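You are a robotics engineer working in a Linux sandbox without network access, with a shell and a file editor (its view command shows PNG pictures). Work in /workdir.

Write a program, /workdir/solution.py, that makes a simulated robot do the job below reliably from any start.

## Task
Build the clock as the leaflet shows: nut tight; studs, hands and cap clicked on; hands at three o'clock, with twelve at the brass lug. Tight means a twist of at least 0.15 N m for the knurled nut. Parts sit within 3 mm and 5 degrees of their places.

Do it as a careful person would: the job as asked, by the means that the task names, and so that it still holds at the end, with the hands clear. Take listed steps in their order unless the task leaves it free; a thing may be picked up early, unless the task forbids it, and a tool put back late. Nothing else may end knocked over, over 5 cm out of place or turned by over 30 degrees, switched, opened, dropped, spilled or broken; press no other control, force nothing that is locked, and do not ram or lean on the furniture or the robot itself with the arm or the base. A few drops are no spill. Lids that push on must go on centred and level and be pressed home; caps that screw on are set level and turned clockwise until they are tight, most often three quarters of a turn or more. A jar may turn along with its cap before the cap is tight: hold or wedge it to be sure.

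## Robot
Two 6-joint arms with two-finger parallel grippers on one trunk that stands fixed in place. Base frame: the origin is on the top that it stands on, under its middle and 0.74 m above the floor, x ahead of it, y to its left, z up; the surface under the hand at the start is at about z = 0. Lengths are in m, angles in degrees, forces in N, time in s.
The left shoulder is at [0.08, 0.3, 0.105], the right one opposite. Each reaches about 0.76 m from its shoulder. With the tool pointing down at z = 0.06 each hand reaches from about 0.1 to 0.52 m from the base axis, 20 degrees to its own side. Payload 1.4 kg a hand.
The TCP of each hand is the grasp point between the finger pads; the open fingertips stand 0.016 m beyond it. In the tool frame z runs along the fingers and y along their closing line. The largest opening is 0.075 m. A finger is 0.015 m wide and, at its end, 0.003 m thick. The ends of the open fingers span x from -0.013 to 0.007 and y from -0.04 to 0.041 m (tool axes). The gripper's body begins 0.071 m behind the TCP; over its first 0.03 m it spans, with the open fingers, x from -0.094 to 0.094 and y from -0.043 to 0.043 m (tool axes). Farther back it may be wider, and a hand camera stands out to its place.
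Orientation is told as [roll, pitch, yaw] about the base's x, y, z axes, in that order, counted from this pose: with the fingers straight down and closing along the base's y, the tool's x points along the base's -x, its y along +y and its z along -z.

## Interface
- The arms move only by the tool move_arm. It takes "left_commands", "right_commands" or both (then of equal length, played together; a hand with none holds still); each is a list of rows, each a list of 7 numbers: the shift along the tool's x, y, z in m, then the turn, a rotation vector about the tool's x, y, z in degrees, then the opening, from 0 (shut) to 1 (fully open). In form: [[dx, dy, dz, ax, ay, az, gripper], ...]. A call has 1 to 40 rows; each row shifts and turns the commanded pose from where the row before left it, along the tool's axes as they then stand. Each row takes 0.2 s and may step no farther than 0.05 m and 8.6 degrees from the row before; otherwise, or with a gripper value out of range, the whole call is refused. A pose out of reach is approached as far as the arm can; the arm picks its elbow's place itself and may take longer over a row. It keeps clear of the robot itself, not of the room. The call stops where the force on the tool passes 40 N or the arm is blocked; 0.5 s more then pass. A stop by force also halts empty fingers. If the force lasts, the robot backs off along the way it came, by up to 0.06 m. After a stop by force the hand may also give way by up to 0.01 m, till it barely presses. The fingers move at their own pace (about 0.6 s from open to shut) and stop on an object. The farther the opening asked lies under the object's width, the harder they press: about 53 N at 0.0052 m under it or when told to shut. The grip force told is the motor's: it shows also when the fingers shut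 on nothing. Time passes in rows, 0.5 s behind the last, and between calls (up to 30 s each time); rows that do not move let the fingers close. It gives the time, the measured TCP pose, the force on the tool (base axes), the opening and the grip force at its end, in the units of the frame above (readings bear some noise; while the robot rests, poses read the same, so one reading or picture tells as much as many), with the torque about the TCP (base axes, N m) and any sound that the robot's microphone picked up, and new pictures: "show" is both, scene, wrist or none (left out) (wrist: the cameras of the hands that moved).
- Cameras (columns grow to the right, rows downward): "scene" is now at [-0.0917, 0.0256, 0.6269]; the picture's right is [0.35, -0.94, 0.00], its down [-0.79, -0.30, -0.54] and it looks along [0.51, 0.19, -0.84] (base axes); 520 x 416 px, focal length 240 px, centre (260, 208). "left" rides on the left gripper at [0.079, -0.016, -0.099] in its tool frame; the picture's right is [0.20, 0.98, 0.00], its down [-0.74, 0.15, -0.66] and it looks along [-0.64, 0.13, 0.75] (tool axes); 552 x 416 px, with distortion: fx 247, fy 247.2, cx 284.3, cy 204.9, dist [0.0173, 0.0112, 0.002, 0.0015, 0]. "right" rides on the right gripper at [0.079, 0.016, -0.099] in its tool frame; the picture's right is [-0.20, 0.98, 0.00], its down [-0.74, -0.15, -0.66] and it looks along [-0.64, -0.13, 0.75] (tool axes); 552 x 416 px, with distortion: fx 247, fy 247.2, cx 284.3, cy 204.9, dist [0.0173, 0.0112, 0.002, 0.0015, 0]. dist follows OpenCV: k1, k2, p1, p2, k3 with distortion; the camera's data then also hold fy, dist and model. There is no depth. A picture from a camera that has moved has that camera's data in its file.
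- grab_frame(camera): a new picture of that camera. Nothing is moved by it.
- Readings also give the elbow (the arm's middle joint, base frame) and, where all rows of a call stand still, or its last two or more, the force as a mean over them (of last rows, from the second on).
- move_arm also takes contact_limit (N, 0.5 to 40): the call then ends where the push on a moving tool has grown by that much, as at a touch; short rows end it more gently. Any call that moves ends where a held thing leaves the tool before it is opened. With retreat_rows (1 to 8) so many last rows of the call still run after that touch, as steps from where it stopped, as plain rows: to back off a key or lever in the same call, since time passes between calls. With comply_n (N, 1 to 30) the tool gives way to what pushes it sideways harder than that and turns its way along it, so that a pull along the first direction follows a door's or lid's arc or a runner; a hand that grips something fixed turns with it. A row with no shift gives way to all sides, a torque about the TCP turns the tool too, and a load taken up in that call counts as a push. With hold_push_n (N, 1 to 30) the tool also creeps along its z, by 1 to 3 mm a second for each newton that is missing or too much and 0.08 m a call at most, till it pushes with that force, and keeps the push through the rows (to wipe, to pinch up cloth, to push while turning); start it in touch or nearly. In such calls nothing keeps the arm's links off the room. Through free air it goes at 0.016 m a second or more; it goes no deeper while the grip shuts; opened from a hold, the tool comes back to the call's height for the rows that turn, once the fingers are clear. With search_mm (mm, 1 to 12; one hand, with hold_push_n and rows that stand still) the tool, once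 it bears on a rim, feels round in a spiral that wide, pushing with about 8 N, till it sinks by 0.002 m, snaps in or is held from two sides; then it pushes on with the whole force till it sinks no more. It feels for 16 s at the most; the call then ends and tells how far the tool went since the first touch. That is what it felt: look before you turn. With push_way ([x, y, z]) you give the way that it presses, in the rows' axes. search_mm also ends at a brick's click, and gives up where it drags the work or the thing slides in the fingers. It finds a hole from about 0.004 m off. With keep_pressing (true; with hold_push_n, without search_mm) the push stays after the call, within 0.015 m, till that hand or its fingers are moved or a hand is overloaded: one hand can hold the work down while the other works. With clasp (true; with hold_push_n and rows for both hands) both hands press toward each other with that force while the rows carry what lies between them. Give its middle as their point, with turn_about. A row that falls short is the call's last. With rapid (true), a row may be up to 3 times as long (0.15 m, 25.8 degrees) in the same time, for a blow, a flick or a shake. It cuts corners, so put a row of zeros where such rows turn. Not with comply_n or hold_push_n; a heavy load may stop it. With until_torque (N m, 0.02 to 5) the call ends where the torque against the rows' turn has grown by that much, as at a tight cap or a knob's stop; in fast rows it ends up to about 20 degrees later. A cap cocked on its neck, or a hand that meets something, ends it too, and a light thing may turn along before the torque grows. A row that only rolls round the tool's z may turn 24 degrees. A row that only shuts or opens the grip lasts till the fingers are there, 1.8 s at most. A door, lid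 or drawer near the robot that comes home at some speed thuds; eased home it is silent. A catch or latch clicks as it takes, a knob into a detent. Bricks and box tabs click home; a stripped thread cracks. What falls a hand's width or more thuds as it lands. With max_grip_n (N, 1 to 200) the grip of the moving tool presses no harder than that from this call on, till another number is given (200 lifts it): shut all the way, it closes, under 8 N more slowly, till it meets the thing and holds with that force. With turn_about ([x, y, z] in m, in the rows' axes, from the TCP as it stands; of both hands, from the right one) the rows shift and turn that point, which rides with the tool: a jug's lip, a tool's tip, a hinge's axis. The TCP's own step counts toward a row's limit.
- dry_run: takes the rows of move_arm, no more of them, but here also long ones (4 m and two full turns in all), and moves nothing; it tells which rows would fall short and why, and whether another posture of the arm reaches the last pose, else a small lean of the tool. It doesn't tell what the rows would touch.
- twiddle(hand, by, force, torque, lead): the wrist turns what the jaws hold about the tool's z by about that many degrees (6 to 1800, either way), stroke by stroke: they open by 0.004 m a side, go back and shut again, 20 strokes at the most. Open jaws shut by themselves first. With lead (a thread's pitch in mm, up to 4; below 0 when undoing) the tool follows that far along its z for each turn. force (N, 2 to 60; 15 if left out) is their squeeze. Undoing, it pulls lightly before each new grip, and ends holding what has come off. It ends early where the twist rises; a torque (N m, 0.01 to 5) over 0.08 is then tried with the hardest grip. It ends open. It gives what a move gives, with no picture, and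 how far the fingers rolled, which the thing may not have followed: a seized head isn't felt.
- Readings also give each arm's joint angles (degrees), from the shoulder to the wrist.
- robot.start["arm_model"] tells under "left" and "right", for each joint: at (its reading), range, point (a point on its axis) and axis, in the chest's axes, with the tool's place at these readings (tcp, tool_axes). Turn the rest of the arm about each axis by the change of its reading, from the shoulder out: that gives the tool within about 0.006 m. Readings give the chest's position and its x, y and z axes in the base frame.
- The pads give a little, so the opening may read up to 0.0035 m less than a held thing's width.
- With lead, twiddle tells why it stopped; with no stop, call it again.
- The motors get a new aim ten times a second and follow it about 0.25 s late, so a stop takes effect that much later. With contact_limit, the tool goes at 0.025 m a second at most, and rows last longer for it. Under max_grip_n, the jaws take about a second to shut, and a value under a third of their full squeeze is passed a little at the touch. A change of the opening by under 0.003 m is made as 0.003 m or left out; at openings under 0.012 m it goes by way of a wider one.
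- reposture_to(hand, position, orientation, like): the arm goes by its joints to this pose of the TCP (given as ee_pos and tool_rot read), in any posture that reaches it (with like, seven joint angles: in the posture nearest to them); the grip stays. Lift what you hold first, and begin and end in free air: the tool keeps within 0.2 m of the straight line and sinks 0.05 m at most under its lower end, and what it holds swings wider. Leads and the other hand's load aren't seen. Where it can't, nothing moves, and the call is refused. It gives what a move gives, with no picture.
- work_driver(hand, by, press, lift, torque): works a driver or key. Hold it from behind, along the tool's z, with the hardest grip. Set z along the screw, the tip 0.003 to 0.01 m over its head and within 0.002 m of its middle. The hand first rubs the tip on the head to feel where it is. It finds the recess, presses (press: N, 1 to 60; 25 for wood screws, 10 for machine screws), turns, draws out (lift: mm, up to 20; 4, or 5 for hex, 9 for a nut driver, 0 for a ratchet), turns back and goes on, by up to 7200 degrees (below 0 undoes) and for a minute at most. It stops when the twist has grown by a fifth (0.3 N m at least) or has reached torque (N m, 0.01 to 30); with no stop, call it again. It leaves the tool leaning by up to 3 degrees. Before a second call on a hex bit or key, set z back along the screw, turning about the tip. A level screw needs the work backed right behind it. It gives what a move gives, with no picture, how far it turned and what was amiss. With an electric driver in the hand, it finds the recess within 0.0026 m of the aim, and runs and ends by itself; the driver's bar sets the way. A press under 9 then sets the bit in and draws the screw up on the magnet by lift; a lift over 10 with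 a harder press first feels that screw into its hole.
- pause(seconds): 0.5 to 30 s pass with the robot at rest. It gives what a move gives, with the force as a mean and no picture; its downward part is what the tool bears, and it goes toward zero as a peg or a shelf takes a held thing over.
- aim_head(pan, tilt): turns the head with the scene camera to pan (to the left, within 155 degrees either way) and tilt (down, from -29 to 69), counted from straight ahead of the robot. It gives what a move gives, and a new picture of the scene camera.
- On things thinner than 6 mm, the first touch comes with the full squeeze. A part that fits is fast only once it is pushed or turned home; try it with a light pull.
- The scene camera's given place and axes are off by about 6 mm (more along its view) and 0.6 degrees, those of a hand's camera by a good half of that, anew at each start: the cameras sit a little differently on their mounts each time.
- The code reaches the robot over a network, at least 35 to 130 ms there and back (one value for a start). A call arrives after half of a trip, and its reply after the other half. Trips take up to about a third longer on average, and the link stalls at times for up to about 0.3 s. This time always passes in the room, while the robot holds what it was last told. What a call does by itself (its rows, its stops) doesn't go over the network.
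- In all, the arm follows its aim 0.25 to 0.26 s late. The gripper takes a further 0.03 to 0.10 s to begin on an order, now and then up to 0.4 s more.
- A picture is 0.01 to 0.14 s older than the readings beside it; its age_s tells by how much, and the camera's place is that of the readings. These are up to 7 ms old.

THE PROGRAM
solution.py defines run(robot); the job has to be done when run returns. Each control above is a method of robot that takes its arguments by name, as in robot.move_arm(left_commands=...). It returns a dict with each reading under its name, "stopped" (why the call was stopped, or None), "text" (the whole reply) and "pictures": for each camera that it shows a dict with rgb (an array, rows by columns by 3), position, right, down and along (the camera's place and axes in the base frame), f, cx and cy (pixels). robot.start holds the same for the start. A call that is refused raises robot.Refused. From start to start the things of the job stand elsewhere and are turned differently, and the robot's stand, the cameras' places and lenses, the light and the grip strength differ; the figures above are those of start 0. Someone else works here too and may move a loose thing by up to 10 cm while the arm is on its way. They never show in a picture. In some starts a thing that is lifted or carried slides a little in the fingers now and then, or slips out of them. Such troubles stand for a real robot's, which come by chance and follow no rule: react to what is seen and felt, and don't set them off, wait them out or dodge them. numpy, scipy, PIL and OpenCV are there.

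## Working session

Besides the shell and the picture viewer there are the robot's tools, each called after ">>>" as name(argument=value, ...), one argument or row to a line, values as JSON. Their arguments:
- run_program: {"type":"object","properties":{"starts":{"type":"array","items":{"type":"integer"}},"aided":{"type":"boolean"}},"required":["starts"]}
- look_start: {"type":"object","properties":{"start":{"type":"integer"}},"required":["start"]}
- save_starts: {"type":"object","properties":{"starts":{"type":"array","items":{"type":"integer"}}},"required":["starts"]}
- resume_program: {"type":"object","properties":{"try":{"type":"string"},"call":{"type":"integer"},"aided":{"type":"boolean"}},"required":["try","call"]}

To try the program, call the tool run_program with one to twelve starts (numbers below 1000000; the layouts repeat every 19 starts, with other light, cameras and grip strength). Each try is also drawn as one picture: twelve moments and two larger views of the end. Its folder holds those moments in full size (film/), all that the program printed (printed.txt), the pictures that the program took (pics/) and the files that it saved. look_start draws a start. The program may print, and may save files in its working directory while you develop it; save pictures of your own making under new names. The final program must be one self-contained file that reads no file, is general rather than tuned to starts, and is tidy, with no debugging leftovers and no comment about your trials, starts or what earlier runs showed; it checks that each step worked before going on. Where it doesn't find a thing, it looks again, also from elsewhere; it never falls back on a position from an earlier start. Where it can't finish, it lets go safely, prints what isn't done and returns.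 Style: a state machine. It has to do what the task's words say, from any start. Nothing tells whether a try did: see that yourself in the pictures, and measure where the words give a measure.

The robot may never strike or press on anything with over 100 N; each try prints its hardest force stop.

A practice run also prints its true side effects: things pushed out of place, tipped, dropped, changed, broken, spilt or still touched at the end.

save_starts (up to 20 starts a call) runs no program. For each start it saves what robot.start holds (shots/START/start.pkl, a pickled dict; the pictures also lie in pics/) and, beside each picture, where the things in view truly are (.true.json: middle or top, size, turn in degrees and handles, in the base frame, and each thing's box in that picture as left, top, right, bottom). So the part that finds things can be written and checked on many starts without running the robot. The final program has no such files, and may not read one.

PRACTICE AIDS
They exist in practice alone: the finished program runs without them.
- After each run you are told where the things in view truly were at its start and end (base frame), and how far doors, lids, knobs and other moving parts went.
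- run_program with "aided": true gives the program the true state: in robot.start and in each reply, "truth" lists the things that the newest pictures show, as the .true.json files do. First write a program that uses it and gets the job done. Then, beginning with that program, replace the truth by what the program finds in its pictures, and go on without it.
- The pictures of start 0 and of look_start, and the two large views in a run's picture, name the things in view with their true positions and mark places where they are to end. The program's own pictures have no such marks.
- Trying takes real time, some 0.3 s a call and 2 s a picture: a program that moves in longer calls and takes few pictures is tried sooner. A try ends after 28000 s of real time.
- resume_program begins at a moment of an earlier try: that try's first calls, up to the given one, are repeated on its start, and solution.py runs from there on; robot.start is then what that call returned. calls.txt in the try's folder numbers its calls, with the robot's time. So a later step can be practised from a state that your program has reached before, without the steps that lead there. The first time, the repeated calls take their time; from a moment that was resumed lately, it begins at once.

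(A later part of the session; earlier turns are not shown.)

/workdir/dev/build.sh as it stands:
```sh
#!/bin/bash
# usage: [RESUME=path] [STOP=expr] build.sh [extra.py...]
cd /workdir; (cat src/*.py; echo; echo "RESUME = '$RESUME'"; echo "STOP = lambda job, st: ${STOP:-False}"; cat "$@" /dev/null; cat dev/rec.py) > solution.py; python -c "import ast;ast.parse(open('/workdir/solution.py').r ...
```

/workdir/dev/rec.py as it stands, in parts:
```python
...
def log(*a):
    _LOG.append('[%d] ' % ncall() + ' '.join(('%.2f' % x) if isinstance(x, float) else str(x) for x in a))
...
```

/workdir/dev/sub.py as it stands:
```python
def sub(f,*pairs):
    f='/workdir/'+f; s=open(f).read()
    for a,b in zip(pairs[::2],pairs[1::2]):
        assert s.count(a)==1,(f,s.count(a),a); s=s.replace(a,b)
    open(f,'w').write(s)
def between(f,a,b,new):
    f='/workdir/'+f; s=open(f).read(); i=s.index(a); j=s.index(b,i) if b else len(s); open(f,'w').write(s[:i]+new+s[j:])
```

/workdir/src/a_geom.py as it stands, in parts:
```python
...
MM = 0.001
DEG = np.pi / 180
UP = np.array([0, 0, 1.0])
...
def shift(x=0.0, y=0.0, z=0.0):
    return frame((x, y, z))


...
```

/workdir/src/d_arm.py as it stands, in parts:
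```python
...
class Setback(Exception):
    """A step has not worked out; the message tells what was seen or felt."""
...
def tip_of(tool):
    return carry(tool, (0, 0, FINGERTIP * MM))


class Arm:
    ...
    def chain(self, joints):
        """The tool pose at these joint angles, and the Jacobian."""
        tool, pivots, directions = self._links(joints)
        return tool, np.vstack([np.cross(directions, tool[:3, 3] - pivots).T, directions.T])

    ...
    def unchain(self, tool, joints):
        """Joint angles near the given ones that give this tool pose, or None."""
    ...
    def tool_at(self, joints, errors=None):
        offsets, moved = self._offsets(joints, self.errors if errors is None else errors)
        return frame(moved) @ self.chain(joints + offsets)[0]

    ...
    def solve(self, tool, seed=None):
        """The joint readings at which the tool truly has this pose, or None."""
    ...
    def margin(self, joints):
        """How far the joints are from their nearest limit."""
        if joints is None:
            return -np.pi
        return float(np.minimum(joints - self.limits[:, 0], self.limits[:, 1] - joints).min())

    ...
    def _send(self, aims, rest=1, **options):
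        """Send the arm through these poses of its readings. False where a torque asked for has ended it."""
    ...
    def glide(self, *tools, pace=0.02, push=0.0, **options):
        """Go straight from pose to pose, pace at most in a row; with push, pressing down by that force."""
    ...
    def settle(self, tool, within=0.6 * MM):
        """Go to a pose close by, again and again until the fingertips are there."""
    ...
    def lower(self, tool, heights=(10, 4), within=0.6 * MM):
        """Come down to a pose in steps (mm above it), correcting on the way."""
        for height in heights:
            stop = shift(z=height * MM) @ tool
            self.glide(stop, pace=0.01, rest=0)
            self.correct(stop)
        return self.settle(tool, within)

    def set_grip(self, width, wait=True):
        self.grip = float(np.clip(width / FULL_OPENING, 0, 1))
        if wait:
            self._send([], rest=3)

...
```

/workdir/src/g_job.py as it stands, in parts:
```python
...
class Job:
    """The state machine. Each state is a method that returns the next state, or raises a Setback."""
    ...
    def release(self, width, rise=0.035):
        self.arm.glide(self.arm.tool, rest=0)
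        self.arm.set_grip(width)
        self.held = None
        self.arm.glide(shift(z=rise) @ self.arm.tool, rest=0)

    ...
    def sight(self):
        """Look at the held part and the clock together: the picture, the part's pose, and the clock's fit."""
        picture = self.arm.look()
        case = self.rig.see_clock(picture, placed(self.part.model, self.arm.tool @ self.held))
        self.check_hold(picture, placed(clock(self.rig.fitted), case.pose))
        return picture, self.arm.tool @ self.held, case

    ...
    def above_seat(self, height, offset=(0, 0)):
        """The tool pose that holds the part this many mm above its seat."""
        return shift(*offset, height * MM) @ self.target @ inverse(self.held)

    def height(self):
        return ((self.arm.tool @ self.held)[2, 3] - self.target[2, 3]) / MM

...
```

```bash
cd /workdir; grep -v -e travel -e taken runs/024_start0/log.txt | cut -c1-150 | head -130
```

```text
[61] ===== SET_ON movement t=115
[63] clock 0.81 [-0.6   0.66 -0.65  0.08  0.19  0.06] T<[307. 150.  21.] -90.0 0 [ 0. 41.]>
[63] in hand 0.92 370 px 2.15 [-1.13 -0.04  2.7   0.43  0.56  0.1 ] T<[284. 149.  61.] -90.0 0 [34. 88.]>
[63] mark left case 0.81 [-0.6   0.66 -0.65  0.08  0.19  0.06]
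[65] TRIAL c4 5.77 [-0.73 -0.71]
[67] TRIAL c7 8.32 [ 0.89 -0.6 ]
[68]     c7 1 2.41 [-0.44  1.4 ] [0.2, -0.7, -0.5] [-0.5  1.4  2.4] [ 0.4  0.4 -0. ]
[70] TRIAL t4 7.92 [0.55 0.11]
[71]     t4 1 4.68 [-1.01  0.4 ] [-0.3, -0.8, 0.3] [-1.   0.4  4.7] [ 0.3  0.1 -0.2]
[73] TRIAL drag 8.43 [-0.97  0.34]
[74]     drag 1 7.78 [-0.06  0.76] [-1.1, 1.0, 2.8] [-0.1  0.8  7.8] [ 0.5  1.1 -0.2]
[75]     drag 2 8.04 [-2.3 -3.4] [0.2, 1.8, 1.3] [-2.2 -3.4  8. ] [-0.   0.3 -0.3]
[76]     drag 3 6.21 [1.28 2.66] [-0.3, -0.1, 0.1] [1.2 2.7 6.2] [-0.4  0.5 -0. ]
[78] clock 0.76 [-0.93  0.92 -0.17  0.05  0.13 -0.32] T<[307. 151.  21.] -90.0 0 [ 0. 41.]>
[78] in hand 0.87 374 px 0.15 [-0.13  0.01  0.28  0.2   0.32 -0.01] T<[281. 149.  53.] -90.0 0 [26. 79.]>
[80] TRIAL c4 8.09 [ 0.65 -2.28]
[81]     c4 1 7.94 [ 0.61 -1.45] [1.0, 0.7, 4.1] [ 0.6 -1.4  7.9] [-0.4 -0.2  0. ]
[82]     c4 2 8.03 [ 0.28 -1.34] [0.7, -0.2, 3.2] [ 0.3 -1.3  8. ] [-0.3 -0.1 -0.2]
[83]     c4 3 8.15 [ 0.32 -1.23] [0.9, -1.2, 3.5] [ 0.3 -1.2  8.1] [-0.3 -0.2 -0.1]
[84]     c4 4 8.17 [ 0.25 -1.14] [0.3, -0.5, 3.0] [ 0.3 -1.1  8.2] [-0.3 -0.3 -0.1]
[86] TRIAL c7 8.16 [-2.64 -2.36]
[87]     c7 1 7.65 [ 2.03 -0.14] [-0.4, 1.1, 2.4] [ 2.  -0.1  7.6] [-0.1 -0.8 -0.1]
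[88]     c7 2 3.38 [-0.34  0.81] [-0.4, -1.0, -0.1] [-0.4  0.8  3.4] [ 0.3 -0.3 -0.1]
[90] TRIAL t4 8.29 [-2.65  0.69]
[91]     t4 1 8.34 [-1.88 -0.81] [1.0, 0.9, 0.9] [-1.9 -0.9  8.3] [-0.1  0.1 -0.2]
[92]     t4 2 8.15 [-1.88 -0.06] [0.1, -0.1, 3.3] [-1.9 -0.1  8.1] [ 0.   0.1 -0.1]
[93]     t4 3 8.27 [-0.09 -0.54] [-0.7, 0.3, 1.2] [-0.1 -0.5  8.3] [-0.3 -0.2 -0.2]
[94]     t4 4 8.51 [-0.42 -0.86] [2.2, -0.2, 3.4] [-0.4 -0.9  8.5] [-0.3 -0.4 -0.3]
[96] TRIAL drag 8.26 [-1.25  0.32]
[97]     drag 1 7.73 [-0.5   0.91] [-2.0, 0.9, 1.1] [-0.5  0.9  7.7] [ 0.4  1.1 -0.2]
[98]     drag 2 8.05 [-1.52 -0.86] [-1.2, 2.2, 1.0] [-1.5 -0.9  8.1] [ 0.7  0.9 -0.3]
[99]     drag 3 7.73 [0.64 2.19] [-3.5, -1.5, 1.1] [0.6 2.2 7.7] [-0.1  0.6 -0.1]
[100]     drag 4 8.53 [-1.19 -1.02] [1.7, 2.1, 2.7] [-1.2 -1.   8.5] [ 0.6 -0.1 -0.4]
[102] clock 0.74 [-0.94  1.96 -0.19 -0.05  0.16 -0.39] T<[306. 151.  21.] -90.0 0 [ 0. 41.]>
[102] in hand 0.87 372 px 0.26 [-0.12  0.    0.11  0.2   0.64 -0.18] T<[280. 151.  53.] -91.0 1 [27. 80.]>
[104] TRIAL c4 5.60 [-0.04 -1.42]
[106] TRIAL c7 8.57 [-1.13  2.18]
[107]     c7 1 7.70 [-0.6   2.55] [0.9, 0.0, 2.2] [-0.7  2.5  7.7] [ 0.7 -0.2 -0.2]
[108]     c7 2 7.76 [-0.33  1.64] [1.1, 0.2, 3.4] [-0.4  1.6  7.8] [ 0.7 -0.1 -0.2]
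[109]     c7 3 7.77 [-0.33  2.82] [1.3, -0.2, 4.8] [-0.4  2.8  7.8] [ 0.9 -0.1 -0.2]
[110]     c7 4 8.11 [-0.36  2.47] [2.1, -0.4, 2.1] [-0.4  2.5  8.1] [ 0.8 -0.3 -0.2]
[112] TRIAL t4 8.51 [-0.96  0.43]
[113]     t4 1 8.11 [-0.17  1.68] [0.7, 1.0, 1.3] [-0.2  1.7  8.1] [ 0.5 -0.3 -0.2]
[114]     t4 2 7.91 [-0.27  1.91] [0.2, 0.6, 2.6] [-0.3  1.9  7.9] [ 0.6 -0.3 -0.2]
[115]     t4 3 8.12 [-0.23  1.57] [0.8, 0.0, 2.0] [-0.3  1.6  8.1] [ 0.5 -0.4 -0.2]
[116]     t4 4 7.84 [-0.04  3.17] [0.5, 0.9, 2.0] [-0.1  3.2  7.8] [ 0.7 -0.3 -0.1]
[118] TRIAL drag 8.40 [1.27 2.24]
[119]     drag 1 7.07 [-1.08 -2.66] [1.3, 0.8, 0.6] [-1.  -2.7  7.1] [ 0.6 -0.9 -0.2]
[120]     drag 2 5.16 [1.06 1.88] [-0.1, -2.3, -0.5] [1.  1.9 5.2] [-0.7  0.  -0.2]
[122] clock 0.76 [-1.33  2.26  0.1   0.04  0.2  -0.72] T<[306. 152.  21.] -91.0 0 [ 0. 41.]>
[122] in hand 0.91 372 px 0.47 [-0.   -0.05 -0.06  0.11  1.1  -0.16] T<[280. 152.  53.] -90.0 1 [26. 80.]>
[124] TRIAL c4 8.18 [-1.6  -1.96]
[125]     c4 1 7.74 [-1.36 -0.4 ] [0.2, -0.5, 1.9] [-1.4 -0.4  7.7] [0.  0.2 0.1]
[126]     c4 2 7.63 [-1.7  -0.27] [-1.0, 1.1, 1.3] [-1.7 -0.3  7.6] [0.1 0.3 0.1]
[127]     c4 3 7.64 [-1.67 -0.82] [0.5, 0.6, 2.0] [-1.6 -0.9  7.6] [0.  0.2 0. ]
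[128]     c4 4 7.51 [-1.4  -0.57] [-1.0, -0.1, 3.5] [-1.4 -0.6  7.5] [0.1 0.3 0.1]
[130] TRIAL c7 8.16 [-1.89 -2.38]
[131]     c7 1 7.76 [-2.07 -0.13] [-0.5, 0.2, 1.2] [-2.1 -0.2  7.8] [ 0.   0.2 -0.2]
[132]     c7 2 7.94 [-1.36  0.35] [1.0, -0.6, 2.6] [-1.4  0.3  7.9] [ 0.2  0.2 -0.1]
[133]     c7 3 3.29 [ 0.01 -0.09] [-1.1, 0.3, 0.2] [ 0.  -0.1  3.3] [ 0.2 -0.3  0. ]
[135] TRIAL t4 8.16 [ 1.94 -0.73]
[136]     t4 1 7.87 [-1.    0.09] [-0.5, 0.1, 1.7] [-1.   0.1  7.9] [ 0.   0.  -0.1]
[137]     t4 2 7.93 [-0.63 -0.49] [1.4, -0.8, 2.0] [-0.6 -0.5  7.9] [ 0.1  0.1 -0.2]
[138]     t4 3 8.06 [-0.06 -0.17] [1.5, -0.5, 2.3] [-0.1 -0.2  8.1] [ 0.1 -0.1 -0.1]
[139]     t4 4 7.96 [-1.43 -0.4 ] [-0.4, 1.0, 0.9] [-1.4 -0.4  8. ] [ 0.1  0.1 -0.2]
[141] TRIAL drag 7.79 [-1.07 -0.85]
[142]     drag 1 7.26 [1.41 1.61] [-3.3, -0.3, -1.2] [1.4 1.7 7.3] [-0.5  0.5 -0.1]
[143]     drag 2 4.20 [-0.69 -1.79] [1.2, 1.4, -1.4] [-0.6 -1.8  4.2] [ 0.8 -0.5 -0.4]
[145] clock 0.74 [-1.03  2.35 -0.05 -0.05  0.23 -0.73] T<[306. 152.  21.] -91.0 0 [ 0. 41.]>
[145] in hand 0.85 372 px 0.69 [-0.15 -0.05 -0.21  0.27  0.67 -0.17] T<[281. 152.  54.] -91.0 1 [27. 82.]>
[147] TRIAL c4 8.27 [ 2.27 -0.35]
[148]     c4 1 8.17 [ 1.   -0.16] [-0.9, 1.1, 1.6] [ 1.  -0.1  8.2] [ 0.1 -0.2 -0.2]
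[149]     c4 2 8.04 [0.6 1.8] [0.4, -0.6, 1.9] [0.5 1.8 8. ] [0.5 0.  0. ]
[150]     c4 3 8.05 [0.74 1.91] [1.0, 0.5, 2.8] [0.7 1.9 8.1] [ 0.6 -0.  -0.2]
[151]     c4 4 8.08 [0.77 2.09] [-0.4, -1.2, 2.7] [0.7 2.1 8.1] [ 0.5 -0.1 -0.1]
[153] TRIAL c7 8.47 [1.77 2.47]
[154]     c7 1 8.11 [0.78 1.83] [1.2, -0.3, 1.3] [0.7 1.9 8.1] [0.6 0.1 0. ]
[155]     c7 2 4.77 [1.18 0.63] [0.3, -0.7, -1.7] [1.2 0.7 4.8] [ 0.2  0.2 -0.1]
[157] TRIAL t4 8.06 [2.05 1.62]
[158]     t4 1 7.86 [0.13 0.34] [-1.1, 0.6, 1.0] [0.1 0.3 7.9] [ 0.1 -0.1 -0.2]
[159]     t4 2 8.10 [-0.84  0.64] [1.9, -0.3, 0.8] [-0.9  0.6  8.1] [ 0.2 -0.1 -0.3]
[160]     t4 3 6.64 [0.07 0.42] [0.1, -1.6, -0.5] [0.1 0.4 6.6] [ 0.   0.  -0.2]
[161]     t4 4 5.88 [0.02 0.46] [-1.8, 1.1, -1.0] [0.  0.5 5.9] [ 0.1 -0.1 -0.2]
[163] TRIAL drag 7.88 [-0.47  0.84]
[164]     drag 1 6.45 [-0.03 -1.52] [0.2, 1.9, -0.5] [ 0.  -1.5  6.5] [ 0.9  0.7 -0.2]
[165]     drag 2 5.26 [0.29 1.88] [1.2, -2.1, 0.0] [0.2 1.9 5.3] [-0.6  0.2 -0.2]
[167] clock 0.74 [-1.76  2.09 -0.15  0.11  0.2  -0.97] T<[306. 152.  21.] -91.0 0 [ 0. 41.]>
[167] in hand 0.83 373 px 0.71 [-0.08 -0.05 -0.32  0.19  0.53 -0.25] T<[282. 153.  55.] -91.0 1 [28. 82.]>
[169] TRIAL c4 9.14 [ 0.85 -0.82]
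[170]     c4 1 4.65 [0.21 0.51] [1.3, -0.6, -0.3] [0.2 0.5 4.7] [ 0.4 -0.1 -0.1]
[172] TRIAL c7 8.25 [ 0.72 -1.13]
[173]     c7 1 5.53 [0.59 0.08] [1.4, 0.3, -0.2] [0.6 0.1 5.5] [ 0.3  0.  -0. ]
[175] TRIAL t4 8.37 [0.18 0.75]
[176]     t4 1 8.25 [0.44 0.98] [0.0, 0.1, 0.7] [0.4 1.  8.2] [ 0.4  0.  -0.1]
[177]     t4 2 6.98 [0.28 0.43] [1.0, 0.7, -0.1] [0.3 0.4 7. ] [ 0.2 -0.2 -0. ]
[178]     t4 3 7.97 [0.8  0.45] [-0.1, -0.3, 0.7] [0.8 0.5 8. ] [ 0.3 -0.1 -0. ]
[179]     t4 4 7.15 [ 0.55 -0.18] [0.5, 0.3, -0.4] [ 0.6 -0.2  7.2] [ 0.2 -0.1 -0.1]
[181] TRIAL drag 8.37 [0.37 0.51]
[182]     drag 1 8.53 [-1.42 -1.79] [1.1, 1.8, 3.0] [-1.4 -1.8  8.5] [ 0.4 -0.4 -0. ]
[183]     drag 2 8.40 [2.25 6.35] [-0.6, -0.2, -1.1] [2.  6.4 8.4] [ 0.3 -0.  -0. ]
[184]     drag 3 8.36 [-0.11  0.05] [1.8, 2.1, 3.2] [-0.1  0.   8.4] [ 1.1 -0.6 -0.1]
[185]     drag 4 7.73 [2.15 1.31] [-1.2, 0.2, 0.8] [2.1 1.4 7.7] [1.  0.3 0.1]
[187] clock 0.76 [-1.92  1.32 -0.19 -0.01  0.24 -1.03] T<[306. 152.  21.] -91.0 0 [ 0. 41.]>
[187] in hand 0.84 372 px 0.65 [-0.16 -0.03 -0.17  0.23  0.63 -0.22] T<[280. 154.  54.] -91.0 1 [26. 81.]>
[187] RESULT {'c4': ['X', 'X', 'X', 1], 'c7': [1, 2, 'X', 3, 2, 1], 't4': [1, 'X', 'X', 'X', 4, 'X'], 'drag': [3, 'X', 2, 2, 2, 'X']}
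```

```bash
cd /workdir && python - <<'EOF'
import sys; sys.path.insert(0,'dev')
from sub import *
sub('src/d_arm.py', '''    def set_grip(self''', '''    def rise(self, height):
        """Lift the hand straight up by this much, or as far as the arm reaches."""
        for part in np.arange(height, 0, -0.004):
            tool = shift(z=part) @ self.tool
            if self.margin(self.solve(tool)) > 1.5 * DEG:
                return self.glide(tool, rest=0)
        return False

    def set_grip(self''')
sub('src/g_job.py', "self.arm.glide(shift(z=rise) @ self.arm.tool, rest=0)", "self.arm.rise(rise)")
EOF
cat > dev/x9.py <<'EOF'
def _miss(self): return ((self.arm.tool @ self.held) - self.target)[:2, 3]
_orig = Job.pass_ledge
def _trials(self, ledge, sink, seat):
    if (self.name, ledge) == ('hour hand', 18): return _orig(self, ledge, sink, seat)
    arm = self.arm
    def inside(): return self.height() < ledge - 0.6 - min(sink / 2, 2)
    def report(tag, aim):
        j = _miss(self); h = self.height(); F = arm.reply['left_force']; m = np.zeros(2); dz = 0
        if h > ledge - 0.6 - min(sink / 2, 2):
            picture, pose, case = self.sight()
            wanted = (case.pose @ seat)[:3, 3] + ledge * MM * UP
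            ray = pose[:3, 3] - picture.pose[:3, 3]
            m = (pose[:3, 3] + ray * (wanted[2] - pose[2, 3]) / ray[2] - wanted)[:2]; dz = (wanted[2] - pose[2, 3]) / MM
        log('PECK', self.name, tag, 'aim', aim / MM, 'h', h - ledge, 'joint', j / MM, 'pic', m / MM, dz, F)
        return j, m
    deep = ledge - min(sink, 3) - 3
    aim = np.zeros(2)
    arm.lower(self.above_seat(ledge + 3), [6]); log('trim', arm.trim / DEG)
    for t in range(14):
        arm.glide(self.above_seat(ledge + 7, aim), pace=0.02, rest=0) if t else None
        arm.glide(self.above_seat(deep, aim), pace=0.003, rest=0)
        j, m = report('V3', aim)
        aim = aim - 0.4 * j
    for t in range(8):
        goal = self.above_seat(ledge)
        q = arm.solve(goal); lever = arm.chain(q)[1][2, 1]
        dq = np.eye(6)[1] * MM / lever
        hover = arm.tool_at(q + 2.5 * dq)
        arm.glide(self.above_seat(ledge + 7), pace=0.02, rest=0)
        arm.settle(hover, 0.4 * MM)
        h0 = (tip_of(arm.tool) - tip_of(hover)) / MM
        qa = arm.unchain(arm.aim, arm.joints); qa[[0, 4]] = arm.joints[[0, 4]]
        arm._send([arm.chain(qa - k * dq)[0] for k in (0, 2, 4, 6, 8)], rest=0)
        log('hover', h0)
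        report('V2', np.zeros(2))
    for t in range(30):
        if inside(): return
        arm.glide(self.above_seat(ledge + 7, aim), pace=0.02, rest=0)
        arm.glide(self.above_seat(deep, aim), pace=0.003, rest=0)
        j, m = report('V3b', aim)
        aim = aim - 0.4 * m
    raise Setback('no')
Job.pass_ledge = _trials
EOF
RESUME=/workdir/runs/023_start15/ck_363_PICK.pkl dev/build.sh dev/x9.py
```

```text
(no output)
```

>>> resume_program(
  try="023_start15",
  call=363,
  aided=true,
)

```text
start 15: the program ran to its end; ended at 907 s after 309 calls; force stops 0; side effects: clock cap is still touched; picture: runs/025_start15/film.png
truly, at the start (base frame, m): clock movement middle [0.163, -0.226, 0.027], turned 16.0 degrees; poured clock face middle [0.283, 0.364, 0.034], turned -103.0 degrees; washer middle [0.329, -0.009, 0.018], turned -102.0 degrees; knurled nut middle [0.317, -0.068, 0.019], turned -102.0 degrees; hour hand middle [0.289, -0.008, 0.019], turned -102.0 degrees; minute hand middle [0.233, -0.081, 0.019], turned -12.0 degrees; clock case middle [0.307, 0.15, 0.021], turned -90.0 degrees; long frame rail middle [0.282, 0.505, 0.011], turned 0.0 degrees; clock leaflet middle [0.563, 0.092, 0.133], turned -81.0 degrees; short frame rail middle [0.282, 0.554, 0.011], turned 0.0 degrees; peg board middle [0.26, -0.056, 0.01], turned -102.0 degrees; long frame rail middle [0.282, 0.603, 0.011], turned 0.0 degrees; short frame rail middle [0.282, 0.652, 0.011], turned 0.0 degrees
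truly, at the end (base frame, m): clock movement middle [0.284, 0.151, 0.037], turned -91.0 degrees; poured clock face middle [0.288, 0.151, 0.03], turned -90.0 degrees; washer middle [0.288, 0.151, 0.035], turned -151.0 degrees; knurled nut middle [0.288, 0.151, 0.04], turned -64.0 degrees; hour stud middle [0.287, 0.087, 0.04], turned -79.0 degrees; hour stud middle [0.224, 0.152, 0.04], turned -73.0 degrees; hour hand middle [0.287, 0.134, 0.048], turned -92.0 degrees; minute hand middle [0.318, 0.151, 0.054], turned -90.0 degrees; centre cap middle [0.306, -0.127, 0.021], turned -101.0 degrees; peg board middle [0.26, -0.056, 0.01], turned -101.0 degrees; clock case middle [0.308, 0.151, 0.021], turned -91.0 degrees; clock leaflet middle [0.563, 0.092, 0.133], turned -81.0 degrees
```

```bash
cd /workdir; grep -v -e travel -e taken -e settle -e '] clock' runs/025_start15/log.txt | cut -c1-150 | awk '!/in hand/ || n++%6==0'
```

```text
[363] ===== PICK hour hand t=572
[366] see hour hand 1.00 91 [-0.44 -1.24 -0.01 -0.   -0.   -0.07] T<[289.  -8.  19.] -101.0 0 [16. 22.]>
[374] grip right tip [290.7   9.   17.9] F [0.6, -0.4, 0.3] T [-0.03, 0.03, -0.02] open 15.2 60.10
[375] see hour hand 0.95 80 [ 0.59 -0.37 -0.   -0.   -0.   -1.28] T<[289.  -8.  19.] -103.0 0 [16. 22.]>
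[375] held [ 0.9  0.2 16.9] [180.   -0.1   1. ]
[376] ===== HAND_OVER hour hand t=590
[378] put right tip [122.3 136.3   5.4] F [-0.6, 2.2, 4.6] T [-0.02, 0.05, 0.03] open 15.2 60.20
[381] ===== PICK hour hand t=600
[384] see hour hand 1.00 69 [ 7.02  6.07  0.    0.    0.   -0.32] T<[129. 117.   3.] -83.0 4 [-2.  7.]>
[384] ===== PICK hour hand t=614
[386] see hour hand 0.95 73 [-0.6  -0.26 -0.02  0.    0.    0.25] T<[129. 117.   3.] -83.0 4 [-2.  7.]>
[395] grip left tip [128.1 128.5   3.3] F [0.2, -0.2, 8.4] T [0.05, 0.01, -0.01] open 15.2 60.50
[396] see hour hand 1.00 29 [ 0.85  1.99 -0.01 -0.    0.   -4.72] T<[130. 116.   3.] -87.0 3 [-2.  7.]>
[396] held [ 0.2  0.6 18.3] [ 180.    -0.5 -175.2]
[397] ===== SET_ON hour hand t=625
[399] in hand 0.97 29 px 0.20 [-0.33  0.09  0.67 -0.01 -0.05 -0.03] T<[287. 138.  84.] -90.0 3 [80. 89.]>
[399] seat 0.71 75 [-0.07 -0.1 ]
[399] mark left case 0.85 [ 1.16 -1.53  0.03  0.11 -0.14 -0.73]
[401]   above 18 21.02 [-0.11  0.23]
[402]   down 18 15.83 [0.94 0.13] [-0.8, -0.5, 3.3]
[403]   caught [0.75 1.94] dz 2.01
[409]   above 18 21.13 [-0.53 -1.72]
[410]   down 18 13.78 [-0.84 -2.21] [0.8, -0.3, 1.1]
[413] trim [-0.24  0.11  0.08  0.06 -0.38  0.1 ]
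[414] PECK hour hand V3 aim [0. 0.] h -3.01 joint [ 0.12 -1.13] pic [0. 0.] 0 [-0.4, -0.7, 3.5]
[416] PECK hour hand V3 aim [-0.05  0.45] h -3.22 joint [ 0.58 -0.56] pic [0. 0.] 0 [-0.2, -1.3, 3.6]
[418] PECK hour hand V3 aim [-0.28  0.67] h -3.23 joint [-0.03 -0.19] pic [0. 0.] 0 [1.0, -1.8, 3.3]
[420] PECK hour hand V3 aim [-0.26  0.75] h -3.08 joint [-0.24 -0.68] pic [0. 0.] 0 [1.4, -1.0, 2.8]
[422] PECK hour hand V3 aim [-0.17  1.02] h -3.06 joint [-0.4  -0.11] pic [0. 0.] 0 [0.2, -1.7, 2.8]
[424] PECK hour hand V3 aim [-0.01  1.06] h -3.10 joint [-0.19  0.15] pic [0. 0.] 0 [1.6, 0.1, 5.3]
[426] PECK hour hand V3 aim [0.07 1.  ] h -3.11 joint [-0.14  0.01] pic [0. 0.] 0 [1.0, -0.5, 3.7]
[428] PECK hour hand V3 aim [0.13 1.  ] h -3.29 joint [-0.3   0.58] pic [0. 0.] 0 [-0.4, -0.5, 3.1]
[430] PECK hour hand V3 aim [0.25 0.77] h -3.09 joint [-0.39  0.29] pic [0. 0.] 0 [-0.1, -1.1, 3.1]
[432] PECK hour hand V3 aim [0.4  0.65] h -3.09 joint [-0.38  0.09] pic [0. 0.] 0 [0.0, -0.3, 4.1]
[434] PECK hour hand V3 aim [0.55 0.62] h -3.07 joint [-0.24  0.56] pic [0. 0.] 0 [0.8, -1.6, 2.6]
[436] PECK hour hand V3 aim [0.65 0.39] h -3.04 joint [0.04 0.19] pic [0. 0.] 0 [-1.5, 0.0, 1.7]
[438] PECK hour hand V3 aim [0.63 0.32] h -3.30 joint [-0.05  0.23] pic [0. 0.] 0 [-0.6, -0.8, 3.6]
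[440] PECK hour hand V3 aim [0.65 0.23] h -3.37 joint [-0.48  0.23] pic [0. 0.] 0 [-0.6, -1.0, 3.3]
[448] hover [-0.45  0.48 -0.48]
[448] PECK hour hand V2 aim [0. 0.] h -3.39 joint [-0.45  0.48] pic [0. 0.] 0 [-1.0, 0.0, 3.6]
[452] hover [0.27 0.21 0.15]
[452] PECK hour hand V2 aim [0. 0.] h -3.04 joint [0.28 0.25] pic [0. 0.] 0 [-0.7, -0.7, 1.5]
[457] hover [-0.25 -0.05 -0.2 ]
[457] PECK hour hand V2 aim [0. 0.] h -3.13 joint [-0.4   0.17] pic [0. 0.] 0 [-1.8, 0.5, 0.6]
[462] hover [-0.29  0.22 -0.08]
[462] PECK hour hand V2 aim [0. 0.] h -3.15 joint [-0.37  0.28] pic [0. 0.] 0 [-1.5, 0.1, 1.9]
[470] hover [-0.31  0.39 -0.3 ]
[470] PECK hour hand V2 aim [0. 0.] h -2.98 joint [0.16 0.5 ] pic [0. 0.] 0 [-2.2, 0.7, 1.4]
[474] hover [ 0.3  -0.21  0.38]
[474] PECK hour hand V2 aim [0. 0.] h -2.97 joint [-0.63 -0.5 ] pic [0. 0.] 0 [-2.5, 1.9, 0.7]
[480] hover [ 0.07  0.15 -0.14]
[480] PECK hour hand V2 aim [0. 0.] h -2.96 joint [-0.43  0.29] pic [0. 0.] 0 [-1.5, 0.3, 1.2]
[484] hover [ 0.15  0.07 -0.3 ]
[484] PECK hour hand V2 aim [0. 0.] h -3.04 joint [-0.15 -0.18] pic [0. 0.] 0 [0.6, 0.0, 2.5]
[484] ===== SNAP hour hand t=713
[485]   push 8 [-0.73 -1.02  2.78] [-0.7, -0.2, 9.9] 
[486]   push 13 [-1.02 -0.82  2.14] [-0.5, 0.6, 12.5] 
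[487]   push 18 [-1.17 -1.22  1.47] [-0.4, -1.6, 18.5] 
[488]   push 22 [-1.62 -1.15  0.98] [0.0, -1.5, 22.2] 
[491] ===== PRESS hour hand t=722
[495]   push 10 [-2.45  0.16 -0.45] [1.3, -0.2, 10.4] 
[496]   push 20 [-3.09 -0.55 -1.86] [2.3, -0.9, 20.2] 
[497]   ~ move_arm heard: snap
[497]   push 26 [-4.15  0.72 -4.36] [0.3, -1.6, 24.4] snap
[498] ===== INSPECT hour hand t=731
[500] inspect hour hand 0.86 [-0.06 -0.27  0.02 -0.   -0.   -0.38] T<[287. 134.  48.] -92.0 0 [45. 51.]>
[500] ===== CHOOSE hour hand t=732
[500] ===== PICK minute hand t=732
[503] see minute hand 0.96 99 [ 0.55  1.22 -0.01 -0.    0.    0.02] T<[233. -81.  19.] -12.0 0 [16. 22.]>
[508] grip right tip [ 225.5 -110.7   17.1] F [0.5, -0.3, 0.4] T [0.03, -0.01, 0.01] open 15.2 60.00
[509] see minute hand 0.95 45 [-0.63  0.37  0.01 -0.   -0.    0.41] T<[234. -81.  19.] -11.0 0 [16. 22.]>
[509] held [ 0.4 -0.2 16.1] [-180.    -0.   179.7]
[510] ===== HAND_OVER minute hand t=749
[512] put right tip [133.9 130.8   2.5] F [-0.2, 1.1, 3.7] T [-0.05, 0.01, 0.01] open 15.2 59.70
[515] ===== PICK minute hand t=759
[518] see minute hand 0.96 92 [ 5.72 -4.91  0.02  0.   -0.   -1.57] T<[156. 153.   2.] -41.0 2 [-2.  7.]>
[527] grip left tip [137.7 131.1   3.3] F [0.9, 1.6, 7.9] T [0.1, 0.03, 0.01] open 15.2 60.30
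[528] see minute hand 1.00 44 [-1.43  0.23 -0.   -0.    0.    1.01] T<[156. 153.   2.] -39.0 2 [-2.  7.]>
[528] held [ 1.5  0.6 18.3] [180.    0.  179.1]
[529] ===== SET_ON minute hand t=781
[531] seat 0.62 75 [-0.09  0.46]
[531] mark left case 0.84 [-0.91  1.26 -1.02  0.08 -0.   -0.06]
[538] trim [ 0.27  0.48 -0.37  0.01 -0.45  0.86]
[539] PECK minute hand V3 aim [0. 0.] h -2.67 joint [ 1.11 -0.88] pic [0. 0.] 0 [-0.3, 0.4, 2.4]
[542] PECK minute hand V3 aim [-0.44  0.35] h -1.93 joint [ 0.19 -0.5 ] pic [-0.61 -0.24] 1.91 [0.9, 0.6, 2.9]
[545] PECK minute hand V3 aim [-0.52  0.55] h -2.13 joint [ 0.28 -0.31] pic [-0.71 -0.1 ] 1.90 [-0.4, 1.2, 2.1]
[548] PECK minute hand V3 aim [-0.63  0.67] h -1.86 joint [ 0.33 -0.87] pic [-0.36 -0.37] 1.93 [1.2, -0.1, 2.3]
[551] in hand 1.00 42 px 0.19 [-0.06 -0.03 -0.32  0.01  0.76 -0.29] T<[316. 151.  65.] -90.0 2 [61. 69.]>
[551] PECK minute hand V3 aim [-0.77  1.02] h -1.98 joint [-0.14  0.02] pic [-1.08  0.16] 1.91 [0.1, -0.4, 3.1]
[554] PECK minute hand V3 aim [-0.71  1.01] h -1.92 joint [-0.49 -0.67] pic [-0.92  0.03] 1.90 [1.4, 0.6, 3.0]
[557] PECK minute hand V3 aim [-0.52  1.28] h -2.03 joint [ 0.19 -0.4 ] pic [-0.72 -0.09] 1.91 [1.1, -0.2, 3.8]
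[560] PECK minute hand V3 aim [-0.59  1.44] h -2.37 joint [ 1.3 -0.6] pic [-0.05 -0.53] 2.45 [0.1, 0.4, 1.7]
[563] PECK minute hand V3 aim [-1.11  1.68] h -2.18 joint [0.24 0.4 ] pic [-0.75  0.68] 1.91 [0.9, -0.1, 1.1]
[566] PECK minute hand V3 aim [-1.21  1.52] h -1.91 joint [0.48 0.12] pic [-0.47  0.48] 1.93 [0.5, -0.1, 2.4]
[569] in hand 1.00 43 px 0.14 [ 0.06 -0.04 -0.36  0.01  0.65 -0.31] T<[317. 152.  65.] -90.0 2 [61. 69.]>
[569] PECK minute hand V3 aim [-1.4   1.47] h -2.02 joint [0.47 0.17] pic [-0.48  0.56] 1.93 [0.5, -0.1, 2.5]
[571] PECK minute hand V3 aim [-1.59  1.4 ] h -3.80 joint [ 1.09 -0.33] pic [0. 0.] 0 [-0.7, 0.8, 1.2]
[573] PECK minute hand V3 aim [-2.03  1.53] h -4.66 joint [ 0.96 -0.28] pic [0. 0.] 0 [0.1, -0.4, 0.1]
[576] PECK minute hand V3 aim [-2.41  1.64] h -2.08 joint [-0.05  0.4 ] pic [-0.74  0.69] 1.93 [0.2, 0.1, 3.5]
[584] hover [-0.3  -0.13  0.38]
[585] PECK minute hand V2 aim [0. 0.] h -2.39 joint [1.11 1.83] pic [0.37 1.97] 1.93 [-1.5, 0.4, 1.1]
[592] hover [-0.02  0.16 -0.22]
[593] PECK minute hand V2 aim [0. 0.] h -2.35 joint [1.23 2.92] pic [0.35 2.93] 1.95 [-2.1, 1.1, 1.4]
[601] hover [-0.18  0.35  1.16]
[602] PECK minute hand V2 aim [0. 0.] h -2.30 joint [2.05 2.63] pic [1.34 3.22] 1.99 [0.5, 0.1, 3.9]
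[609] hover [-0.04 -0.25  0.52]
[610] PECK minute hand V2 aim [0. 0.] h -2.05 joint [1.34 2.54] pic [0.84 2.73] 1.98 [1.5, -0.5, 1.8]
[618] hover [-0.92  0.02 -0.27]
[619] in hand 1.00 42 px 0.17 [ 0.21 -0.01 -0.5   0.    0.59 -0.31] T<[317. 154.  65.] -90.0 2 [61. 69.]>
[619] PECK minute hand V2 aim [0. 0.] h -2.00 joint [0.86 2.89] pic [0.26 2.8 ] 1.97 [-0.2, -0.5, 1.0]
[627] hover [-0.16  0.14  0.03]
[628] PECK minute hand V2 aim [0. 0.] h -2.20 joint [1.71 2.62] pic [0.64 2.69] 1.98 [-1.0, -0.2, 2.7]
[632] hover [-0.02 -0.29 -0.49]
[633] PECK minute hand V2 aim [0. 0.] h -2.28 joint [1.07 2.97] pic [0.36 3.2 ] 1.95 [-1.3, 1.1, 1.6]
[641] hover [-0.   -0.04  0.67]
[642] PECK minute hand V2 aim [0. 0.] h -2.45 joint [2.15 1.73] pic [1.64 2.21] 2.01 [1.0, -0.2, 2.4]
[645] PECK minute hand V3b aim [-2.39  1.48] h -1.95 joint [-0.3   0.35] pic [-0.96  1.1 ] 1.92 [0.2, -0.6, 4.1]
[648] PECK minute hand V3b aim [-2.    1.04] h -2.18 joint [ 0.09 -0.18] pic [-0.56  0.8 ] 1.95 [1.0, 0.0, 3.5]
[651] in hand 1.00 42 px 0.15 [ 0.11 -0.02 -0.38  0.    0.48 -0.39] T<[316. 151.  65.] -90.0 1 [61. 69.]>
[651] PECK minute hand V3b aim [-1.78  0.72] h -1.98 joint [ 0.1  -0.47] pic [-0.62  0.15] 1.96 [0.8, -0.8, 2.9]
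[653] PECK minute hand V3b aim [-1.53  0.66] h -2.63 joint [ 1.32 -0.86] pic [0. 0.] 0 [1.5, -0.6, 2.8]
[653] ===== SNAP minute hand t=887
[654]   push 8 [-0.03  1.14 -2.34] [-0.7, 0.4, 5.8] 
[655]   push 13 [-0.05  1.18 -3.2 ] [1.5, -1.2, 10.7] 
[656]   push 18 [-0.28  1.76 -3.99] [-0.2, -1.4, 14.6] 
[657]   ~ move_arm heard: snap
[657]   push 22 [-0.32  1.4  -5.04] [0.1, -0.1, 18.1] snap
[660] ===== INSPECT minute hand t=895
[662] inspect minute hand 0.95 [-0.17  0.35 -0.    0.   -0.    1.21] T<[318. 151.  54.] -90.0 0 [51. 57.]>
[662] ===== CHOOSE minute hand t=896
[662] ===== PICK cap t=896
[664] see cap 1.00 32 [-0.11  0.43  0.02  0.   -0.   -0.32] T<[ 306. -127.   21.] -101.0 0 [16. 26.]>
[671] grip left tip [ 306.2 -127.    17.3] F [1.2, -1.6, -0.3] T [0.02, -0.03, -0.01] open 11.1 60.30
[672] see cap 0.64 11 [ 0.46 -1.2  -0.   -0.   -0.    0.02] T<[ 306. -127.   21.] -101.0 0 [16. 26.]>
[672] SETBACK cap the cap does not sit right in the fingers
[672] ===== RECOVER cap t=907
```

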